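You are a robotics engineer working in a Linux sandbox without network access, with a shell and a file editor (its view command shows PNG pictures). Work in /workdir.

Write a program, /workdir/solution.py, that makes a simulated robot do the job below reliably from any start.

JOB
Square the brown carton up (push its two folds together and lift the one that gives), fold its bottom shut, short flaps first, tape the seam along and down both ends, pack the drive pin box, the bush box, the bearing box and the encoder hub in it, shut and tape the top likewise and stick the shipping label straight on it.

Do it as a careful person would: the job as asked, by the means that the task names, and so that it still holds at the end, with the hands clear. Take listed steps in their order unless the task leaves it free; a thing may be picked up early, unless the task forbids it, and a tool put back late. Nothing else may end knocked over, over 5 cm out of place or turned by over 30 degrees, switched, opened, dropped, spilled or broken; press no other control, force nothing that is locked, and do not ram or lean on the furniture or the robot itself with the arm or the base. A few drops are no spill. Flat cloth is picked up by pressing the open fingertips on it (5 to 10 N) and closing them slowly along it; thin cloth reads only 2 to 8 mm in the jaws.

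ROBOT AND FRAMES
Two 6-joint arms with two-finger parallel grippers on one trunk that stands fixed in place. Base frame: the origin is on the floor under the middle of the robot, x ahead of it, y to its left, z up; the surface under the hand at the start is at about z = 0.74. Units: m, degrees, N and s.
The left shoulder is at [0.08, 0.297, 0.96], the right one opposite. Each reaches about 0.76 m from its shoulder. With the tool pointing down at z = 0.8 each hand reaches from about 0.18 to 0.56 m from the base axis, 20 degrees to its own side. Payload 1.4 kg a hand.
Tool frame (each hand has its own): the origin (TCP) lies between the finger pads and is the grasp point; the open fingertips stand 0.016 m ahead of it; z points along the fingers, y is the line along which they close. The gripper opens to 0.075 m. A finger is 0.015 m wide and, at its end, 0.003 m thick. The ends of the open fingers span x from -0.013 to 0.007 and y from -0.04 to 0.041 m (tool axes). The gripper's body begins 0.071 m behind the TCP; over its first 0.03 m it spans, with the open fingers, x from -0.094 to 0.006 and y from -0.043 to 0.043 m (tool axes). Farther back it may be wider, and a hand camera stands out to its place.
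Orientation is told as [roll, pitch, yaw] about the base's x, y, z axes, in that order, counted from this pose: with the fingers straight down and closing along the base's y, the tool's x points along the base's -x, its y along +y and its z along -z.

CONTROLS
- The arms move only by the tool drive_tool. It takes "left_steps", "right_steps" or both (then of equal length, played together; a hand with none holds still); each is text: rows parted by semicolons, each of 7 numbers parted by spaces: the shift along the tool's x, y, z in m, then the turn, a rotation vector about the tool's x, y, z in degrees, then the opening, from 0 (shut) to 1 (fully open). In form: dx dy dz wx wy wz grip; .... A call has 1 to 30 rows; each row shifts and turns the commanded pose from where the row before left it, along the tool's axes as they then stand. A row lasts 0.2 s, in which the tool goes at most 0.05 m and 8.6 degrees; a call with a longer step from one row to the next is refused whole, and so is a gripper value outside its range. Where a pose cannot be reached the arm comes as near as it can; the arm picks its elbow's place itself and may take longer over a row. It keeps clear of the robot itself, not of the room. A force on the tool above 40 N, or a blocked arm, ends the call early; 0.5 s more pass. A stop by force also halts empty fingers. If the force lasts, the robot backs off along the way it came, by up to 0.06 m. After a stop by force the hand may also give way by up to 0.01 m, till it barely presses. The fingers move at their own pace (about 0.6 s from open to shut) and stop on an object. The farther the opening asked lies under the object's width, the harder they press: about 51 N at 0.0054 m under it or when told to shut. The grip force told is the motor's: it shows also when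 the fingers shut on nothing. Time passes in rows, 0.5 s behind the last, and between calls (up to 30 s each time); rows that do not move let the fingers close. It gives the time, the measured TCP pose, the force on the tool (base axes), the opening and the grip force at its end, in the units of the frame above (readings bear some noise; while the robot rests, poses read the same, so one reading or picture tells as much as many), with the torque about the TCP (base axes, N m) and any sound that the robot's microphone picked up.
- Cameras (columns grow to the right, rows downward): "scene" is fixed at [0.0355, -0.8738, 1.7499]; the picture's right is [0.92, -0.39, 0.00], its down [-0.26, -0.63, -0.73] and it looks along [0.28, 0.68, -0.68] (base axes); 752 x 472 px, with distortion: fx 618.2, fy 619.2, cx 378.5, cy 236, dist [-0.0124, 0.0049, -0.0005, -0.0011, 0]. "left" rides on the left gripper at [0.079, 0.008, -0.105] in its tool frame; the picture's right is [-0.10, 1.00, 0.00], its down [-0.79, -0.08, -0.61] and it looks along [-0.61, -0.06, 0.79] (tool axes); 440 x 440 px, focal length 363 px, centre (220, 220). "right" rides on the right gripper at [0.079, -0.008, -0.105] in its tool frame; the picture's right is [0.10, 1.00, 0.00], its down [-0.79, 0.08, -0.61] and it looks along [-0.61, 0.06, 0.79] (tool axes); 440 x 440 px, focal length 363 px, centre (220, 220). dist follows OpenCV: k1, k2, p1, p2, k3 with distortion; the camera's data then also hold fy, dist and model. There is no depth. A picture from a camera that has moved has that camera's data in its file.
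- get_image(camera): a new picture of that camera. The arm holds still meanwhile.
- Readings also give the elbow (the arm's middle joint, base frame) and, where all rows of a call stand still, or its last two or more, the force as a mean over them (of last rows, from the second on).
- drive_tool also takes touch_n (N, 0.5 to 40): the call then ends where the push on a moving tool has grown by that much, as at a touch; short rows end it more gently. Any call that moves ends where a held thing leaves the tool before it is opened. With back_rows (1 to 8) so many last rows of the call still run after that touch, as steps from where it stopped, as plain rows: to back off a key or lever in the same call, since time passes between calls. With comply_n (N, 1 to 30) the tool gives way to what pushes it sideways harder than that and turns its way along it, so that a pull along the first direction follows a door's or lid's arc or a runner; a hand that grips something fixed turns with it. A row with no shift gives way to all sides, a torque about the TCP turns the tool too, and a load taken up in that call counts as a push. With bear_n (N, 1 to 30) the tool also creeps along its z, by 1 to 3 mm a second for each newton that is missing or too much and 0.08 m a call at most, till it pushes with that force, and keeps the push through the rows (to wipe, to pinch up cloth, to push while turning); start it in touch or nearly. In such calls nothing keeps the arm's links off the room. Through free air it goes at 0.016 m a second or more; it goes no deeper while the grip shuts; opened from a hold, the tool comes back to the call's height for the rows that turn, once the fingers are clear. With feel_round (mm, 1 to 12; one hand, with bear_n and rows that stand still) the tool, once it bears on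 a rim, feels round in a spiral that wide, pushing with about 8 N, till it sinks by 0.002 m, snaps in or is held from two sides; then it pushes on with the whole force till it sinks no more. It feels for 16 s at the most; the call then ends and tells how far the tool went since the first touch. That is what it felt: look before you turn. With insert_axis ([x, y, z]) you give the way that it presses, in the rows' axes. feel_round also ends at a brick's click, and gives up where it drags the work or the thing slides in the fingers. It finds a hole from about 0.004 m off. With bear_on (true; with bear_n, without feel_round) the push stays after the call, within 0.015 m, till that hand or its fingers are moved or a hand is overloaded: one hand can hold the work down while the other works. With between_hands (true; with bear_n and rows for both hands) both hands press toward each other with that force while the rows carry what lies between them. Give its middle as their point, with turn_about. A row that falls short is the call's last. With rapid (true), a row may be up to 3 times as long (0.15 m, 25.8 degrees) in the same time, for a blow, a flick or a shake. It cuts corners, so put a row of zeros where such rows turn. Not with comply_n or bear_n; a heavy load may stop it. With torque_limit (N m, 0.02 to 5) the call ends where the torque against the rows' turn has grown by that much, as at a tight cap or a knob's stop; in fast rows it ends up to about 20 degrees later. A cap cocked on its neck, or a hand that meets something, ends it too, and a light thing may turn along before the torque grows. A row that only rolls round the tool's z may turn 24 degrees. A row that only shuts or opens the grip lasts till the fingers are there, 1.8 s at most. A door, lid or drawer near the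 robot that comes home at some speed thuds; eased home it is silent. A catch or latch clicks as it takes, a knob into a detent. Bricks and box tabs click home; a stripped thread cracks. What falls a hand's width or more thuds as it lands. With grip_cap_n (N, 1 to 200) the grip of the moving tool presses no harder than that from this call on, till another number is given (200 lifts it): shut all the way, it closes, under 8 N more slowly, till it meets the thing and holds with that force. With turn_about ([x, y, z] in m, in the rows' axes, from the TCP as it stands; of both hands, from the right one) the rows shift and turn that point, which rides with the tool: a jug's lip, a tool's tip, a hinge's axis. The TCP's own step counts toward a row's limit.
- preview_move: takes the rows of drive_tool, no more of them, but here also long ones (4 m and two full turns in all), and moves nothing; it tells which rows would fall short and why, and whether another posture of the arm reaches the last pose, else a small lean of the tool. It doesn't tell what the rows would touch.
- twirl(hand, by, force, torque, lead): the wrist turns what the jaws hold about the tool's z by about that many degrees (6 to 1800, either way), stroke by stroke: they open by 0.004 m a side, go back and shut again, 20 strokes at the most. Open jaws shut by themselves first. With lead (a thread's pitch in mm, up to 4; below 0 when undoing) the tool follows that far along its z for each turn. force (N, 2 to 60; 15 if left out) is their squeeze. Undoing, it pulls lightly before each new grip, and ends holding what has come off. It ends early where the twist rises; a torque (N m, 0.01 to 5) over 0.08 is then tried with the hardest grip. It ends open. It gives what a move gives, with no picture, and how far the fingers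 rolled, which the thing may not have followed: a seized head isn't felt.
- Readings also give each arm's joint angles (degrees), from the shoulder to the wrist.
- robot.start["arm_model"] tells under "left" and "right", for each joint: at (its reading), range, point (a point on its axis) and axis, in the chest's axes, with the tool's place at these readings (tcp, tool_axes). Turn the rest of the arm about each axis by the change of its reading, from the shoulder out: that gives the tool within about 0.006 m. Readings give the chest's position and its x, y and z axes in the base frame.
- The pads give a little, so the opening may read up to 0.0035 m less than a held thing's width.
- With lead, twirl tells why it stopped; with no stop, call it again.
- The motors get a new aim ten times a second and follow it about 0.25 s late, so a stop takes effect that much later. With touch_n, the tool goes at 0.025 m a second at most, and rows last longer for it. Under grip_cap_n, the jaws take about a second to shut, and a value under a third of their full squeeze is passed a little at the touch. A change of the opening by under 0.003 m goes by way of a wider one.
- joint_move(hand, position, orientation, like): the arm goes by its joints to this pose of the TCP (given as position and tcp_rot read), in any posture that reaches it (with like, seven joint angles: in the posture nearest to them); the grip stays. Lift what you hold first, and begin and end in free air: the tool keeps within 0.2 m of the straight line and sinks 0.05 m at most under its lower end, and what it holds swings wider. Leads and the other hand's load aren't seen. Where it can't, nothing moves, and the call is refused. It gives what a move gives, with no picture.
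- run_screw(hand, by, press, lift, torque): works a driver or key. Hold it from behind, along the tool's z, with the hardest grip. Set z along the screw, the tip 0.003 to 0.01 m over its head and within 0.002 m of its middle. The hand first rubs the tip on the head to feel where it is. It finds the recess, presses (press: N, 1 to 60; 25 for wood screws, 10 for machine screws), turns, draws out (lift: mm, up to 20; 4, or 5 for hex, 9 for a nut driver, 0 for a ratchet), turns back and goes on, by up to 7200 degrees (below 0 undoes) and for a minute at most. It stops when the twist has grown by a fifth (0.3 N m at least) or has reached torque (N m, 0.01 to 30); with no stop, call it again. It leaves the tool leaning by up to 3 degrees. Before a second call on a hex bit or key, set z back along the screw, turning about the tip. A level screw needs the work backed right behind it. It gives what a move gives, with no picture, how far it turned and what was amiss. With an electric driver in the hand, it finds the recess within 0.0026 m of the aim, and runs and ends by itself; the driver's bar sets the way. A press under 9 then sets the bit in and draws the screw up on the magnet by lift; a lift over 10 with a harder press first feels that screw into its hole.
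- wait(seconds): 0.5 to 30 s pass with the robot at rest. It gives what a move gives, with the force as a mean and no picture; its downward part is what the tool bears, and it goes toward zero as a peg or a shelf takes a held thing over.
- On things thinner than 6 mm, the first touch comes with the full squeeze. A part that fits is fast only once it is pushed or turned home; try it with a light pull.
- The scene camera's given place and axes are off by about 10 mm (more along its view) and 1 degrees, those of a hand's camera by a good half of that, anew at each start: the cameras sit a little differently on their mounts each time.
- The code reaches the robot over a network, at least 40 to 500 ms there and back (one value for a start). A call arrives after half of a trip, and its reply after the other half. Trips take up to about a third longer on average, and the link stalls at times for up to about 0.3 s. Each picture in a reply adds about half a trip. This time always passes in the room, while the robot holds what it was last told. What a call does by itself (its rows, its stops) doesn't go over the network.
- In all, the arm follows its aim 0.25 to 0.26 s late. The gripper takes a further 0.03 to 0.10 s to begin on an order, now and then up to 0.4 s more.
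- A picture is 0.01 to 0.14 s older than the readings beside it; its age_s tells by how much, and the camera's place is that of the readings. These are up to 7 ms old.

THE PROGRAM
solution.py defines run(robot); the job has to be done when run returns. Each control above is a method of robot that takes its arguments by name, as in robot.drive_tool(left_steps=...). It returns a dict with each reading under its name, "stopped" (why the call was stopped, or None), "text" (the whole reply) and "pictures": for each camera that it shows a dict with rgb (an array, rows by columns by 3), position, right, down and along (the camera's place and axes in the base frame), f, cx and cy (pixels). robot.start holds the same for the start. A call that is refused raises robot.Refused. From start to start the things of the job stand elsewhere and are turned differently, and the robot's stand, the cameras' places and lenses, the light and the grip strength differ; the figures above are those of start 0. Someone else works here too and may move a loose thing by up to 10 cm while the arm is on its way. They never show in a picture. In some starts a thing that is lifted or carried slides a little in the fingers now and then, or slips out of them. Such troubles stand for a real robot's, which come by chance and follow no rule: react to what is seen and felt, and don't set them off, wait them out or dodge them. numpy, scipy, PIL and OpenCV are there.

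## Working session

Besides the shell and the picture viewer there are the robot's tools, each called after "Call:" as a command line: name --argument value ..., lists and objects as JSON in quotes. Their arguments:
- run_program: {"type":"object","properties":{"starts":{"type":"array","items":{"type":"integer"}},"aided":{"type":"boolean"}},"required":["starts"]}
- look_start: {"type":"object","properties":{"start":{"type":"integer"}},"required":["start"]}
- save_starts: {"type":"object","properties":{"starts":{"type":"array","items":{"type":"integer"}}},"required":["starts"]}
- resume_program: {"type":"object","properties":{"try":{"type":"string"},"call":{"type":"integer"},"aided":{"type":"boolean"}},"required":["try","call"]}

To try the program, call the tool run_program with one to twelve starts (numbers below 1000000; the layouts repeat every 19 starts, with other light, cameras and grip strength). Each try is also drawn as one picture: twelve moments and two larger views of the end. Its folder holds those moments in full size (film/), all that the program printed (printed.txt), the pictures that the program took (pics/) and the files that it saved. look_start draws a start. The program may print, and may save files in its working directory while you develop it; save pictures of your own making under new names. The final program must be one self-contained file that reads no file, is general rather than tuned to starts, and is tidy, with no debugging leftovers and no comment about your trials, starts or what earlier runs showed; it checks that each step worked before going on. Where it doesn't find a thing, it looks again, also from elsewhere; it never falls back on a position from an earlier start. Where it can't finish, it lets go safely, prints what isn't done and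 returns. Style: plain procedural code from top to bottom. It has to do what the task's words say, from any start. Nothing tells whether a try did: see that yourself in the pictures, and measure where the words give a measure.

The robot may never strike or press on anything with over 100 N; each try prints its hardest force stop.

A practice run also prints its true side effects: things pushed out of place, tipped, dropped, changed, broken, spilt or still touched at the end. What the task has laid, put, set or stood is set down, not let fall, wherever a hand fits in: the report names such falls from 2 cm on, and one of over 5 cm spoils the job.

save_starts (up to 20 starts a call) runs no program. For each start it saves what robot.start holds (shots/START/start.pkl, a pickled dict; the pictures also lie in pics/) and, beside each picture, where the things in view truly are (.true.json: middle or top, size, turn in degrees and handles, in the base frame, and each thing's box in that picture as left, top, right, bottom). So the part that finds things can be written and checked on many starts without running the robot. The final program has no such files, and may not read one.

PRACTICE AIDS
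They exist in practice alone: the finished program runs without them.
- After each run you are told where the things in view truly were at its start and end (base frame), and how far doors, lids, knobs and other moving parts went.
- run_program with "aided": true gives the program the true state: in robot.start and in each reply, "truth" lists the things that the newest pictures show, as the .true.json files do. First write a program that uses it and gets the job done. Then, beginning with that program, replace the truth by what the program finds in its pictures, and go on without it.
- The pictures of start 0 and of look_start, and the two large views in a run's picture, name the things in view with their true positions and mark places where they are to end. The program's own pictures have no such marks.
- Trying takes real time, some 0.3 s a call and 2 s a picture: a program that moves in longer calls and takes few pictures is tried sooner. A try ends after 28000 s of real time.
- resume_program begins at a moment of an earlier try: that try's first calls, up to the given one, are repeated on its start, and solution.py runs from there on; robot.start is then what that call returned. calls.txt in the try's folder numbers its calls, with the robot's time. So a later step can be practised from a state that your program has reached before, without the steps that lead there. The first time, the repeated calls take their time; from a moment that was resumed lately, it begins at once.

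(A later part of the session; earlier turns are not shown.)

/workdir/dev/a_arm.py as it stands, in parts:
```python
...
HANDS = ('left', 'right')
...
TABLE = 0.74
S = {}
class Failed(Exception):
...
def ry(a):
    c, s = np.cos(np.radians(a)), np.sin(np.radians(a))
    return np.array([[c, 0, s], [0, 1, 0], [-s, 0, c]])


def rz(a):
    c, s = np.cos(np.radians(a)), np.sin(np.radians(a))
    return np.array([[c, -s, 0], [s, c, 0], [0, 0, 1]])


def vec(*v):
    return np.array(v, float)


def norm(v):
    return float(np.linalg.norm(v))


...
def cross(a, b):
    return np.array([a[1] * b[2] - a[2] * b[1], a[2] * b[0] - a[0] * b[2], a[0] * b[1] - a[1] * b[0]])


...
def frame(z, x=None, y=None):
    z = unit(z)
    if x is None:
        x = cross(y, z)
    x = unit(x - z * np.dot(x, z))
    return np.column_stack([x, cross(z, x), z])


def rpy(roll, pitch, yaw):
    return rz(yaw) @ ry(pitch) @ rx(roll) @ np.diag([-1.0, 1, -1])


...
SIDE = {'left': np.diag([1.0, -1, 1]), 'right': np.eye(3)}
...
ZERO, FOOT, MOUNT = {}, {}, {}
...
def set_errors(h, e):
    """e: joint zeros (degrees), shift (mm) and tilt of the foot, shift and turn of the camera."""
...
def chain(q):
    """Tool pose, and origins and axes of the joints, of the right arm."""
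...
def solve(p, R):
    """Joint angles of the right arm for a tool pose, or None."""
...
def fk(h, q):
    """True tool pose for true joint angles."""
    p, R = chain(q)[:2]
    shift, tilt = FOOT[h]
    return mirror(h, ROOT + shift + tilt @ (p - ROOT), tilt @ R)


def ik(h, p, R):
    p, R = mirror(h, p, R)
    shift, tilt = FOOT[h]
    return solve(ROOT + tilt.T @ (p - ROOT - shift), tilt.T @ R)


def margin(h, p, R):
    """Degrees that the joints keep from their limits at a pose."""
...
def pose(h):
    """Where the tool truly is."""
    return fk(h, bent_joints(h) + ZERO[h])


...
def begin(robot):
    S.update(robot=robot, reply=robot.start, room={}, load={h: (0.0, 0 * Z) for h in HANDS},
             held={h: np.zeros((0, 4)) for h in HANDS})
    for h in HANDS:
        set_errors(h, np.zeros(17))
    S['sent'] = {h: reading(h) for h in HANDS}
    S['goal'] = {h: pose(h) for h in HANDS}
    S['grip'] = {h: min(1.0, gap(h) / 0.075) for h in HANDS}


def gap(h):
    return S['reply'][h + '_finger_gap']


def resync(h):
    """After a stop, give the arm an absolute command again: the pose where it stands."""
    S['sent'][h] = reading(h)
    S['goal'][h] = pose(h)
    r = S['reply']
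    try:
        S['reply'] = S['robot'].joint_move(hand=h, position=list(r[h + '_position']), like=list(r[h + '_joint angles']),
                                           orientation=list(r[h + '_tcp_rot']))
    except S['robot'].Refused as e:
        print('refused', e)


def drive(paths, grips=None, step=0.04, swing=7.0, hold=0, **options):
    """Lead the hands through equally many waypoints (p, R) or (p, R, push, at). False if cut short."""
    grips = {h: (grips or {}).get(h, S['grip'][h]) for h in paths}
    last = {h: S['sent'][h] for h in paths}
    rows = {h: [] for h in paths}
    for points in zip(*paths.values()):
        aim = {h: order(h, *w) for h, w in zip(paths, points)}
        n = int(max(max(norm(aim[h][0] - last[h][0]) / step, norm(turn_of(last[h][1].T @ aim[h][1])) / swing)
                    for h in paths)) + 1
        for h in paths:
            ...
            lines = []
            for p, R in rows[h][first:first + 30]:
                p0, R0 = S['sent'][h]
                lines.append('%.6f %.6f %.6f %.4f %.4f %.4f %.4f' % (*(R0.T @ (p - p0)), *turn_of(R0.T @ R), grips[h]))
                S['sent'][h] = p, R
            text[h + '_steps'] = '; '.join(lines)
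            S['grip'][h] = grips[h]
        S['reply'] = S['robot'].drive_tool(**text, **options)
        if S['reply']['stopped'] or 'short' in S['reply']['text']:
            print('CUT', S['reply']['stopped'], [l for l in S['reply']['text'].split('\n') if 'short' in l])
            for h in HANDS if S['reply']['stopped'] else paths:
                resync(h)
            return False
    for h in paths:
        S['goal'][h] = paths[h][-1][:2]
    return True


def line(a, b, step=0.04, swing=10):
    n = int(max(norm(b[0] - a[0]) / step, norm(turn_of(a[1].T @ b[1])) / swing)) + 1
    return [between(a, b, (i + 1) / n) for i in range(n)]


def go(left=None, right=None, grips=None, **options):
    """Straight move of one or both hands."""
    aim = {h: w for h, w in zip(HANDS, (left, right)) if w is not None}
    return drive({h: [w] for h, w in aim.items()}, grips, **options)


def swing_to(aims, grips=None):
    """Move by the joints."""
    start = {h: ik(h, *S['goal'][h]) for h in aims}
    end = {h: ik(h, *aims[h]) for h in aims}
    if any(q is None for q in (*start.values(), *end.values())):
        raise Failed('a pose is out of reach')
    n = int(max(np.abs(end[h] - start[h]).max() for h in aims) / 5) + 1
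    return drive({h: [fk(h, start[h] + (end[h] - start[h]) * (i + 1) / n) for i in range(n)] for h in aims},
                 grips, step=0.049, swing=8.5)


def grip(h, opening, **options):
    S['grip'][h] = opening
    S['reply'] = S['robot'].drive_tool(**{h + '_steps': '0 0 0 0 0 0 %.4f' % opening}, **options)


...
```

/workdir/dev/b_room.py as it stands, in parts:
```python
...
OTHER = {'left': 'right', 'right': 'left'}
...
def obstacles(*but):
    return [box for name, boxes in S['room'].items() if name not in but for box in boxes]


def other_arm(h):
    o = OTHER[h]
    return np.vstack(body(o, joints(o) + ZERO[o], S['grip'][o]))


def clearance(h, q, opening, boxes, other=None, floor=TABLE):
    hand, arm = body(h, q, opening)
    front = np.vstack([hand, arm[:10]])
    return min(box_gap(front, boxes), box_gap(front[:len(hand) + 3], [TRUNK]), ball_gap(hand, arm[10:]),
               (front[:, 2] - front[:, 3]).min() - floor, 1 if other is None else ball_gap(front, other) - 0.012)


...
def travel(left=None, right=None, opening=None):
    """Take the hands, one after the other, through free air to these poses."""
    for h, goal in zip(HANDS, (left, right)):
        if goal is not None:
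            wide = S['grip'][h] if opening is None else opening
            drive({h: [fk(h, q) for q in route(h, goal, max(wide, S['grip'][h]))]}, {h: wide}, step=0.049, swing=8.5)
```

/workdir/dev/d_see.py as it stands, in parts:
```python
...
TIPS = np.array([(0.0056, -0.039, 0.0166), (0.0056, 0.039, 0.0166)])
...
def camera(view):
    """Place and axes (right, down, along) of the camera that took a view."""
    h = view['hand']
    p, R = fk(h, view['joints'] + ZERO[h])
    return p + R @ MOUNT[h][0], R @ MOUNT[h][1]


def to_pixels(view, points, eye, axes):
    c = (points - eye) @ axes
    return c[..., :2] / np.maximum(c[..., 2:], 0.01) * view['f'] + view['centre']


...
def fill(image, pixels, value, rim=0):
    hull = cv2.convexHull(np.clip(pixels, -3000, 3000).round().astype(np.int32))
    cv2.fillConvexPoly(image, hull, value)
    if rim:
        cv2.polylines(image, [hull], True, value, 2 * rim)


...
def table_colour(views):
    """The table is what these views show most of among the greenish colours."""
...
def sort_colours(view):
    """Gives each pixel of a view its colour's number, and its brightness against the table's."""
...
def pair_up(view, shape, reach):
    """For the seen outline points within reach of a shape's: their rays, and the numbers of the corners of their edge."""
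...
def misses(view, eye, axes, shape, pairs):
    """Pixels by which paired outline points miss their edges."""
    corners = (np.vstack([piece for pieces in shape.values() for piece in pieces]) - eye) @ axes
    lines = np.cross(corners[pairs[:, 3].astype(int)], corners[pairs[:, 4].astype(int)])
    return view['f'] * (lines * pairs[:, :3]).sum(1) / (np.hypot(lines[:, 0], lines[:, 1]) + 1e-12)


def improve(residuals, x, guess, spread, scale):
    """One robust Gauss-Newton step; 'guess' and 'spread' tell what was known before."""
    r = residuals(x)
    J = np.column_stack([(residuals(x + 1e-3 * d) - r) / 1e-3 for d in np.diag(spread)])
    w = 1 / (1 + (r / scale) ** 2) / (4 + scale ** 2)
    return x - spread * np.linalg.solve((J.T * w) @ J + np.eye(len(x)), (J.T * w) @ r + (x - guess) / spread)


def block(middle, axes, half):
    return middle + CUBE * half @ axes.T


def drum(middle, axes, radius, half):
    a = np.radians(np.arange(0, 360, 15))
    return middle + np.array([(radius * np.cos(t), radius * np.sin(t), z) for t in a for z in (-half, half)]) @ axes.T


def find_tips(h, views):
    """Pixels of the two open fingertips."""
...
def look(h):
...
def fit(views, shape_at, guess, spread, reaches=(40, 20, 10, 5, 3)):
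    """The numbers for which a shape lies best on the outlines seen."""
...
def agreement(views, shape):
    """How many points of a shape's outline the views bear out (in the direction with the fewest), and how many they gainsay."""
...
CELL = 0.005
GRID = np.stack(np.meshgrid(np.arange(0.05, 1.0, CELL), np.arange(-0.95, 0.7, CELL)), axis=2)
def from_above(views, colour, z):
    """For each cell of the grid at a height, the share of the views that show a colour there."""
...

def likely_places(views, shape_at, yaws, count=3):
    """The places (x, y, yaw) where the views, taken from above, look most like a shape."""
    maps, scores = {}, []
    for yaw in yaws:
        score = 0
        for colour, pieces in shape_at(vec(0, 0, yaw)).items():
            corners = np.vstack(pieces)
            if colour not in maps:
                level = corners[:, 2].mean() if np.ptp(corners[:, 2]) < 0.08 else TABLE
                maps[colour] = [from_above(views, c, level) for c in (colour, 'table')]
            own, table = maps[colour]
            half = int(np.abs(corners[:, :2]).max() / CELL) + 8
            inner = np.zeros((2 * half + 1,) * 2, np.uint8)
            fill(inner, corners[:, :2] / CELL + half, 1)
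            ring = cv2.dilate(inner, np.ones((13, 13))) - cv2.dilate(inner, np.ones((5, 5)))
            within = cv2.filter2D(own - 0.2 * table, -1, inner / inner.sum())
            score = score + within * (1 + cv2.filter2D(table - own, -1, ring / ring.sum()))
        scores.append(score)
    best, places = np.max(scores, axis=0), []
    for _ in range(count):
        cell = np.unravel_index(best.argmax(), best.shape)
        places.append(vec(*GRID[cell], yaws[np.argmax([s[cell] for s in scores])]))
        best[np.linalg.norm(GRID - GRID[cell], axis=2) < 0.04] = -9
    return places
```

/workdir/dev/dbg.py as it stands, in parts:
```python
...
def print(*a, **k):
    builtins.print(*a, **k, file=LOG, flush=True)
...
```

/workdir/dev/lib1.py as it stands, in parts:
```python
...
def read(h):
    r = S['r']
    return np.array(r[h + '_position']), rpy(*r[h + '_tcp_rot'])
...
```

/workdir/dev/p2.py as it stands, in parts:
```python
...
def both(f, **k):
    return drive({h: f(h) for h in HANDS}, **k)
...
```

```bash
cd /workdir; cat > dev/e_things.py <<'P'


# ---------------------------------------------------------------- the things
# A thing's place is (x, y, yaw); its shape is a set of convex pieces for each of its colours.
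# The opened carton's place goes on with the angle between its walls and those of its eight flaps.

PARTS = {'drive pin box': ('green', vec(0.075, 0.042, 0.03)), 'bush box': ('red', vec(0.075, 0.05, 0.03)),
         'bearing box': ('blue', vec(0.052, 0.052, 0.02)), 'encoder hub': ('grey', vec(0.054, 0.054, 0.026))}
BULK = {'flat carton': [(0, -0.085, 0.137, 0.205, 0.014)],                 # middle, half sizes, height
        'tape gun': [(-0.088, -0.017, 0.064, 0.01, 0.045), (0.037, 0.01, 0.05, 0.05, 0.058), (0.117, -0.035, 0.04, 0.025, 0.055)],
        'label': [(0.026, 0, 0.059, 0.06, 0.075), (-0.045, 0, 0.012, 0.038, 0.076)],
        'leaflet': [(0.016 * i, 0, 0.097 - 0.016 * i, 0.21, 0.066 * (i + 1)) for i in range(4)],
        **{name: [(0, 0, size[0] / 2, size[1] / 2, size[2])] for name, (_, size) in PARTS.items()}}
YAWS = {'flat carton': range(-50, 51, 10), 'carton': range(-30, 61, 15), 'tape gun': range(-180, 180, 12),
        'label': range(-60, 61, 15), 'leaflet': range(-20, 21, 10), 'drive pin box': range(0, 180, 20),
        'bush box': range(0, 180, 20), 'bearing box': range(0, 90, 15), 'encoder hub': [0]}
LOOSE = vec(0.03, 0.03, 20)
LYING, INVERTED, LYING_SHUT, UPRIGHT = 90, 180, 270, 360      # how far the carton is tipped from upright
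BOTTOM, TOP = slice(4, 8), slice(8, 12)                       # its flaps in its place: left, right and the long ones
RIM = {INVERTED: TABLE + 0.188, UPRIGHT: TABLE + 0.105}


def placed(at, z=0.0):
    return vec(at[0], at[1], TABLE + z), rz(at[2])


def on(at, relative, z=0.0):
    """A pose given from a thing's place."""
    o, C = placed(at, z)
    return o + C @ relative[0], C @ relative[1]


def flat_shape(at):
    """The flat carton's place is the middle of the long wall that lies on the table."""
    o, C = placed(at)
    pieces = []
    for y0, z0, y1, z1 in ((0.12, 0, -0.12, 0), (-0.12, 0, -0.29, 0.0065), (0.12, 0.004, -0.05, 0.0105), (-0.05, 0.0105, -0.29, 0.0105)):
        for reach, inset in ((0.0505, 0), (0.1367 if z0 == z1 else 0.133, 0.0035)):
            pieces.append(o + np.array([(x, y, z + t) for x in (-reach, reach) for t in (0, 0.0035)
                                        for y, z in ((y0 - inset, z0), (y1 + inset, z1))]) @ C.T)
    return {'brown': pieces}


def carton_shape(at):
    slant = rz(90 - at[3]) @ X
    walls = [(s * 0.12 * Y, slant, 0.085, s * cross(Z, slant), 0.083) for s in (1, -1)]
    walls += [(s * 0.085 * slant, Y, 0.12, s * X, 0.086) for s in (1, -1)]
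    pieces = [np.array([m + 0.0037 * out + s * half * t + z * Z for m, t, half, out, _ in walls
                        for s in (-1, 1) for z in (-0.0505, 0.0505)])]
    for end, angles in ((-Z, at[BOTTOM]), (Z, at[TOP])):
        for (m, t, half, out, length), a in zip(walls, np.radians(angles)):
            if a < 1.5:
                root = m + 0.0505 * end + 0.003 * (out * np.cos(a) + end * np.sin(a))
                pieces.append(np.array([root + s * (half - 0.0035) * t + r * (end * np.cos(a) - out * np.sin(a))
                                        for s in (-1, 1) for r in (0, length)]))
    o, C = placed(at, RIM[S['tipped']] - TABLE - 0.0505 if S['tipped'] in RIM else 0.085 * slant[0] + 0.0037)
    return {'brown': [o + piece @ (C @ ry(S['tipped'])).T for piece in pieces]}


def gun_shape(o, G):
    return {'orange': [drum(o + G @ vec(0.037, 0.0098, 0.001), G, 0.0535, 0.0245)],
            'red': [block(o + G @ vec(-0.088, -0.017, 0), G, (0.0635, 0.01, 0.0155))]}


def shape_of(name, at):
    if name == 'flat carton':
        return flat_shape(at)
    if name == 'carton':
        return carton_shape(np.concatenate([at, S['at'][name][len(at):]]))
    if name == 'tape gun':
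        return gun_shape(*placed(at, 0.029))
    if name == 'label':
        return {'white': [block(*placed(at, 0.075), (0.0572, 0.0383, 0.0001))]}
    if name == 'leaflet':
        o, C = placed(at)
        return {'grey': [o + np.array([(x, y, z) for x, z in ((-0.0965, 0), (0.03, 0.265), (0.0965, 0)) for y in (-0.21, 0.21)]) @ C.T]}
    colour, size = PARTS[name]
    if name == 'encoder hub':
        return {colour: [drum(*placed(at, 0.004), 0.027, 0.004), drum(*placed(at, 0.013), 0.0125, 0.013)]}
    return {colour: [block(*placed(at, size[2] / 2), size / 2)]}


def boxes_of(name, at):
    o, C = placed(at)
    if name == 'carton':
        corners = (np.vstack(shape_of(name, at)['brown']) - o) @ C
        return [(o + C @ (corners.max(axis=0) + corners.min(axis=0)) / 2, C, np.ptp(corners, axis=0) / 2)]
    return [(o + C @ vec(x, y, height / 2), C, vec(a, b, height / 2)) for x, y, a, b, height in BULK[name]]


def carpet(boxes):
    """Balls that cover the ground of these boxes."""
    balls = []
    for middle, axes, half in boxes:
        xs, ys = (np.linspace(-s, s, int(s / 0.012) + 2) for s in half[:2] - 0.008)
        flat = middle[:2] + np.stack(np.meshgrid(xs, ys), axis=2).reshape(-1, 2) @ axes[:2, :2].T
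        balls.append(np.hstack([flat, np.tile((TABLE + 0.012, 0.01), (len(flat), 1))]))
    return np.vstack(balls)


def inland(p):
    """How far a point lies inside the table's edge."""
    return cv2.pointPolygonTest(S['table top'], (float(p[0]), float(p[1])), True)


def note(name, at):
    S['at'][name] = np.array(at, float)
    S['room'][name] = boxes_of(name, at)


def forget(name):
    S['room'].pop(name, None)


# ---------------------------------------------------------------- finding

SURVEY = {'right': [(38, -6, 86, 68, 76, 91), (47, -9, 151, -8, 78, 93), (-55, 2, 153, 24, 23, 101), (-28, 37, 72, 76, 106, 27),
                    (11, 15, 129, 21, 154, -40), (30, 36, 104, 74, 155, -88), (46, 15, 103, 54, 77, -93),
                    (13, 7, 113, 65, 74, -67), (-42, 17, 115, 66, 56, -1)],
          'left': [(50, 15, 85, 62, 82, 47), (41, -2, 148, -9, 60, 89), (21, 14, 126, 5, 69, 89), (17, 45, 80, 58, 21, 104),
                   (-24, 17, 136, 69, 29, 95), (-35, 13, 132, 68, 26, 36), (52, -5, 85, 69, 101, -61),
                   (26, 26, 92, 57, 82, -101), (64, 4, 136, 59, 139, -45), (15, -18, 108, 76, 90, 0)]}
HOME = {'left': (vec(0.3, 0.38, 0.98), rpy(0, -10, 20)), 'right': (vec(0.3, -0.5, 0.98), rpy(0, -10, -20))}
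ERROR_SPREAD = vec(1, 1.5, 1.5, 2.5, 2.5, 2.5, 12, 10, 8, 1.5, 1.5, 6, 6, 6, 0.6, 0.6, 0.6)


def rest(*hands):
    for h in hands:
        if norm(S['goal'][h][0] - HOME[h][0]) > 0.03:
            travel(**{h: HOME[h]}, opening=None if S['holding'][h] else 1)


def viewpoint(h, target, distance, side):
    """A free pose in which a hand's camera sees a point beyond the fingers, as nearly as may be from a given side."""
    aim = frame(MOUNT[h][1] @ vec(0, -0.25, 1), x=X)
    now, options = ik(h, *S['goal'][h]), []
    for off, azimuth in [(0, 0)] + [(off, a) for off in (12, 24, 40) for a in range(0, 360, 45)]:
        d = frame(side, x=vec(1, 0.03, 0.01)) @ rz(azimuth) @ ry(off) @ Z
        for spin in range(0, 360, 20):
            R = frame(-d, x=vec(0.03, 1, 0.01)) @ rz(spin) @ aim.T
            p = target + distance * d - R @ MOUNT[h][0]
            if d[2] > 0.35 and margin(h, p, R) > 8:
                options.append((off + 0.12 * np.abs(ik(h, p, R) - now).max(), p, R))
    boxes, other = obstacles(), other_arm(h)
    for _, p, R in sorted(options, key=lambda o: o[0]):
        if clearance(h, ik(h, p, R), 1, boxes, other) > 0.025:
            return p, R
    raise Failed('the %s hand finds no place to look from' % h)


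def look_at(h, target, distance, side):
    travel(**{h: viewpoint(h, target, distance, side)}, opening=None if S['holding'][h] else 1)
    return look(h)


def sweep(side):
    """Views of the whole table from above."""
    views = []
    for h, ys in (('left', (0.33, 0.18, 0.03, -0.1)), ('right', (-0.1, -0.28, -0.46, -0.64))):
        rest(OTHER[h])
        for y, x in zip(np.repeat(ys, 2), (0.3, 0.52, 0.52, 0.3) * 2):
            try:
                views.append(look_at(h, vec(x, y, TABLE), 0.36, side))
            except Failed as trouble:
                print(trouble)
    return views


def locate(name, views):
    """Fits a thing to these views, first near its last place, then anywhere. True if they bear it out."""
    def shape_at(at):
        return shape_of(name, at)

    def tried(at, reaches):
        at = np.concatenate([at, S['at'].get(name, at)[len(at):]])
        spread = LOOSE if len(at) == 3 else np.concatenate([LOOSE, [S['leaning']], np.where(at[4:] < 60, 5, 0.001)])
        at = fit(views, shape_at, at, spread, reaches)
        good, bad = agreement(views, shape_at(at))
        return good - (0.3 if name in ('leaflet', 'drive pin box') else 2) * bad, at

    mark, at = tried(S['at'][name], (40, 25, 15, 8, 4, 3)) if name in S['at'] else (0, None)
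    if mark < 25:
        mark, at = max((tried(at, (25, 15, 8, 4, 3)) for at in likely_places(views, shape_at, YAWS[name])), key=lambda t: t[0])
    if mark >= 25:
        note(name, at)
    return mark >= 25


def find(name):
    """Looks for a thing where it was last, from several sides, and then all over the table."""
    views, middle = [], placed(S['at'][name], 0.02)[0]
    h = 'left' if middle[1] > -0.05 else 'right'
    rest(OTHER[h])
    for side, distance in ((Z, 0.3), (vec(-0.5, 0.4, 1), 0.36), (vec(-0.5, -0.4, 1), 0.36)):
        views.append(look_at(h, middle, distance, side))
        if locate(name, views):
            return
    if not locate(name, sweep(vec(-0.2, 0, 1))):
        raise Failed('the %s is not to be seen' % name)


def carton_views(name, turned=0):
    """The carton as each hand sees it from its own side."""
    middle, C, half = S['room'][name][0]
    views = []
    for h in HANDS:
        out = -SIDE[h][1, 1] * C[:, 1]
        if name == 'carton':
            views.append(look_at(h, vec(*middle[:2], TABLE + min(0.1, half[2])), 0.38, rz(turned) @ out + 0.8 * Z))
        else:
            views.append(look_at(h, middle + 0.11 * out, 0.36, rz(turned) @ out + 3 * Z))
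    return views


def find_carton(name='carton'):
    views = []
    for turned in (0, 30, -30):
        views += carton_views(name, turned)
        if locate(name, views):
            return views
    views = sweep(vec(-0.2, 0, 1))
    if not locate(name, views):
        raise Failed('the carton is not to be seen')
    return views


def calibrate(views, places, errors, reaches):
    """Adjusts the errors of both arms and the things' places till all views agree. Gives them and the misfit in pixels."""
    tips = {h: find_tips(h, [v for v in views if v['hand'] == h]) for h in HANDS}
    usual = [solve(vec(x, y, 0.85), rpy(0, 0, 0)) for x, y in ((0.25, -0.15), (0.45, -0.3), (0.25, -0.45))]

    def shapes(x):
        for h, e in zip(HANDS, x[:34].reshape(2, 17)):
            set_errors(h, e)
        return [shape_of(name, at) for name, at in zip(places, x[34:].reshape(-1, 3))]

    def residuals(x):
        all_shapes = shapes(x)
        r = [misses(v, *c, all_shapes[i], p) for v, found in zip(views, pairs) for c in [camera(v)] for i, p in found]
        for h in HANDS:
            r += [(to_pixels(views[0], TIPS, *MOUNT[h]) - tips[h]).ravel()] * 8
            r += [200 * (SIDE[h] @ fk(h, q + ZERO[h])[0] - chain(q)[0]) for q in usual]
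        return np.concatenate(r)

    x = np.concatenate([errors, *places.values()])
    guess = np.concatenate([0 * errors, *places.values()])
    spread = np.concatenate([ERROR_SPREAD] * 2 + [LOOSE] * len(places))
    for reach in reaches:
        all_shapes = shapes(x)
        pairs = [[(i, p) for i, s in enumerate(all_shapes) for p in [pair_up(v, s, reach)] if len(p) > 4] for v in views]
        x = improve(residuals, x, guess, spread, reach / 4)
    shapes(x)
    return x[:34], dict(zip(places, x[34:].reshape(-1, 3)))


def survey():
    """Looks at the table in many postures, calibrates arms and cameras by it, and finds all things."""
    S.update(at={}, table={}, room={'unknown': [(vec(0.45, 0, TABLE), np.eye(3), vec(0.3, 1, 0.085)),
                                                (vec(0.75, -0.28, 0.87), np.eye(3), vec(0.17, 0.38, 0.15))]})
    views = []
    for h, postures in SURVEY.items():
        rest(OTHER[h])
        for q in postures:
            travel(**{h: fk(h, vec(*q))}, opening=1)
            views.append(look(h))
        S['table'][h] = table_colour(views[-len(postures):])
    for view in views:
        sort_colours(view)
    S['table top'] = table_top(views)
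    place = likely_places(views, flat_shape, YAWS['flat carton'])[0]
    errors, places = calibrate(views, {'flat carton': place}, np.zeros(34), (60, 40, 25, 15, 8, 5))
    S['table top'] = table_top(views)
    note('flat carton', places['flat carton'])
    missing = [name for name in (*PARTS, 'tape gun', 'label') if not locate(name, views)]
    errors, places = calibrate(views, S['at'], errors, (8, 5, 3, 3))
    for name, at in places.items():
        note(name, at)
    for h in HANDS:
        S['goal'][h] = pose(h)
        good, bad = agreement([v for v in views if v['hand'] == h], flat_shape(S['at']['flat carton']))
        if good < 150 or bad > 0.12 * good:
            raise Failed('the views of the %s hand do not agree' % h)
    missing += [] if locate('leaflet', views) else ['leaflet']
    for side in (vec(-0.5, 0.3, 1), vec(-0.1, -0.4, 1)):
        views = sweep(side) if missing else views
        missing = [name for name in missing if not locate(name, views)]
    if missing:
        raise Failed('not to be seen: ' + ', '.join(missing))
    forget('unknown')
P
python3 - <<'P'
s=open('/workdir/dev/d_see.py').read()
s=s.replace('''def likely_places(''','''def table_top(views):
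    """The outline of the table top."""
    top = cv2.morphologyEx((from_above(views, 'table', TABLE) > 0.4).astype(np.uint8), cv2.MORPH_OPEN, np.ones((7, 7)))
    return cv2.convexHull(GRID[top > 0].astype(np.float32))


def likely_places(''')
s=s.replace("""    maps, scores = {}, []
""","""    maps, scores, within_table = {}, [], np.zeros(GRID.shape[:2], np.float32)
    fill(within_table, (S['table top'][:, 0] - GRID[0, 0]) / CELL, 1)
""").replace("maps[colour] = [from_above(views, c, level) for","maps[colour] = [within_table * from_above(views, c, level) for")
open('/workdir/dev/d_see.py','w').write(s)
s=open('/workdir/dev/a_arm.py').read()
a=s.index("        if S['reply']['stopped'] or 'short'"); b=s.index("def line(a, b")
s=s[:a]+'''        if S['reply']['stopped'] or 'short' in S['reply']['text']:
            trouble = S['reply']['stopped'] or 'a move fell short'
            for h in HANDS:
                resync(h)
            raise Failed(trouble)
    for h in paths:
        S['goal'][h] = paths[h][-1][:2]


'''+s[s.index("def go(left"):]
a=s.index("def swing_to"); b=s.index("def grip(h")
s=s[:a]+'''def both(path_of, **options):
    drive({h: path_of(h) for h in HANDS}, **options)


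def tip(P, R, at, push=None):
    """The waypoint at which a point of the tool is at P."""
    return P - R @ at, R, push, at


def shifted(w, by):
    return w[0] + by, w[1]


'''+s[b:]
s=s.replace(" False if cut short.","").replace("    return drive({h: [w] for h","    drive({h: [w] for h")
s=s.replace("""room={}, load={h: (0.0, 0 * Z) for h in HANDS},
             held={h: np.zeros((0, 4)) for h in HANDS})""","""room={}, load={}, held={}, holding={})""")
s=s.replace("        set_errors(h, np.zeros(17))\n","        set_errors(h, np.zeros(17))\n        bear(h, None)\n")
s=s.replace('''def gap(h):''','''def bear(h, name, weight=0.0, centre=0 * Z, balls=np.zeros((0, 4))):
    """Notes what a hand holds: its weight, its middle and its bulk in the tool's axes."""
    S['holding'][h], S['load'][h], S['held'][h] = name, (weight, centre), balls


def gap(h):''')
s=s.replace("        print('refused', e)","        print(e)")
open('/workdir/dev/a_arm.py','w').write(s)
P
```

```text
(no output)
```

```bash
cd /workdir; ls; ls dev; cat mk.sh D L M; wc -l dev/*.py
```

```text
D
L
M
dev
dry.py
kin.py
mk.sh
mont.py
pics
rect.py
runs
runs_dry
shots
solution.py
start0
v
a_arm.py
b_room.py
c1.py
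c2.pkl
c2.py
c3.py
c4.py
c5.py
cal.pkl
cal.py
cal2.py
cal3.pkl
cam.py
clear.py
col.py
d_see.py
dbg.py
e1.py
e2.py
e3.py
e4.py
e5.py
e6.py
e7.py
e8.py
e9.py
e_things.py
f1.py
f10.py
f11.py
f12.py
f13.py
f2.py
f3.py
f4.py
f5.py
f6.py
f7.py
f8.py
f9.py
g1.py
g2.py
gun.py
id.py
id2.py
id3.py
id4.py
id5.py
id6.py
id7.py
kin.py
lib0.py
lib1.py
off.py
p1.py
p2.py
p3.py
p3x.py
plot.py
rect.py
s1.py
scan.py
t.py
truth.py
v3.py
view.py
views.pkl
vz.py
#!/bin/bash
cd /workdir; cat "$@" > solution.py; python3 -c "import ast;ast.parse(open('solution.py').read())"
#!/bin/bash
cd /workdir; OMP_NUM_THREADS=1 timeout 300 python3 dry.py "$@"
#!/bin/bash
cd /workdir; R=$(ls -d runs/*/ | tail -1); cut -c1-${1:-230} $R/log.txt; tail -5 $R/printed.txt
#!/bin/bash
# M cols scale sed-range [glob] : montage of last run's pics (scene cropped)
cd /workdir; R=${RUN:-$(ls -d runs/*/ | tail -1)}; python3 - "$1" "$2" $(ls $R/pics/*${4:-}.png | grep -v 000_ | sed -n "$3") <<'P'
import sys,os,cv2,numpy as np
cols=int(sys.argv[1]); sc=float(sys.argv[2]); ims=[]
crop=[int(v) for v in os.environ.get('CROP','170,30,610,470').split(',')]
for f in sys.argv[3:]:
    im=cv2.imread(f)
    if 'scene' in f: im=im[crop[1]:crop[3],crop[0]:crop[2]]
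    im=cv2.resize(im,(int(440*sc),int(440*sc)),interpolation=cv2.INTER_CUBIC if sc*440>im.shape[0] else cv2.INTER_AREA); cv2.putText(im,os.path.basename(f)[:5],(2,14),0,0.5,(0,255,255)); ims.append(im)
while len(ims)%cols: ims.append(ims[0]*0)
cv2.imwrite('v/a.png',np.vstack([np.hstack(ims[i:i+cols]) for i in range(0,len(ims),cols)]))
P
   313 dev/a_arm.py
   110 dev/b_room.py
    27 dev/c1.py
    41 dev/c2.py
    39 dev/c3.py
    27 dev/c4.py
    12 dev/c5.py
    84 dev/cal.py
    56 dev/cal2.py
     7 dev/cam.py
    63 dev/clear.py
    55 dev/col.py
   276 dev/d_see.py
    90 dev/dbg.py
    19 dev/e1.py
    18 dev/e2.py
    21 dev/e3.py
    24 dev/e4.py
    32 dev/e5.py
     8 dev/e6.py
    25 dev/e7.py
    34 dev/e8.py
    30 dev/e9.py
   289 dev/e_things.py
    46 dev/f1.py
    19 dev/f10.py
    16 dev/f11.py
    21 dev/f12.py
    49 dev/f13.py
    19 dev/f2.py
    28 dev/f3.py
     7 dev/f4.py
    22 dev/f5.py
    26 dev/f6.py
    18 dev/f7.py
    15 dev/f8.py
    19 dev/f9.py
    21 dev/g1.py
    15 dev/g2.py
     9 dev/gun.py
    13 dev/id.py
    27 dev/id2.py
     7 dev/id3.py
    20 dev/id4.py
    40 dev/id5.py
    53 dev/id6.py
    12 dev/id7.py
    49 dev/kin.py
    59 dev/lib0.py
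    76 dev/lib1.py
    37 dev/off.py
    21 dev/p1.py
    91 dev/p2.py
   143 dev/p3.py
    83 dev/p3x.py
     9 dev/plot.py
    12 dev/rect.py
    18 dev/s1.py
    26 dev/scan.py
    12 dev/t.py
     6 dev/truth.py
    17 dev/v3.py
    15 dev/view.py
    12 dev/vz.py
  2908 total
```

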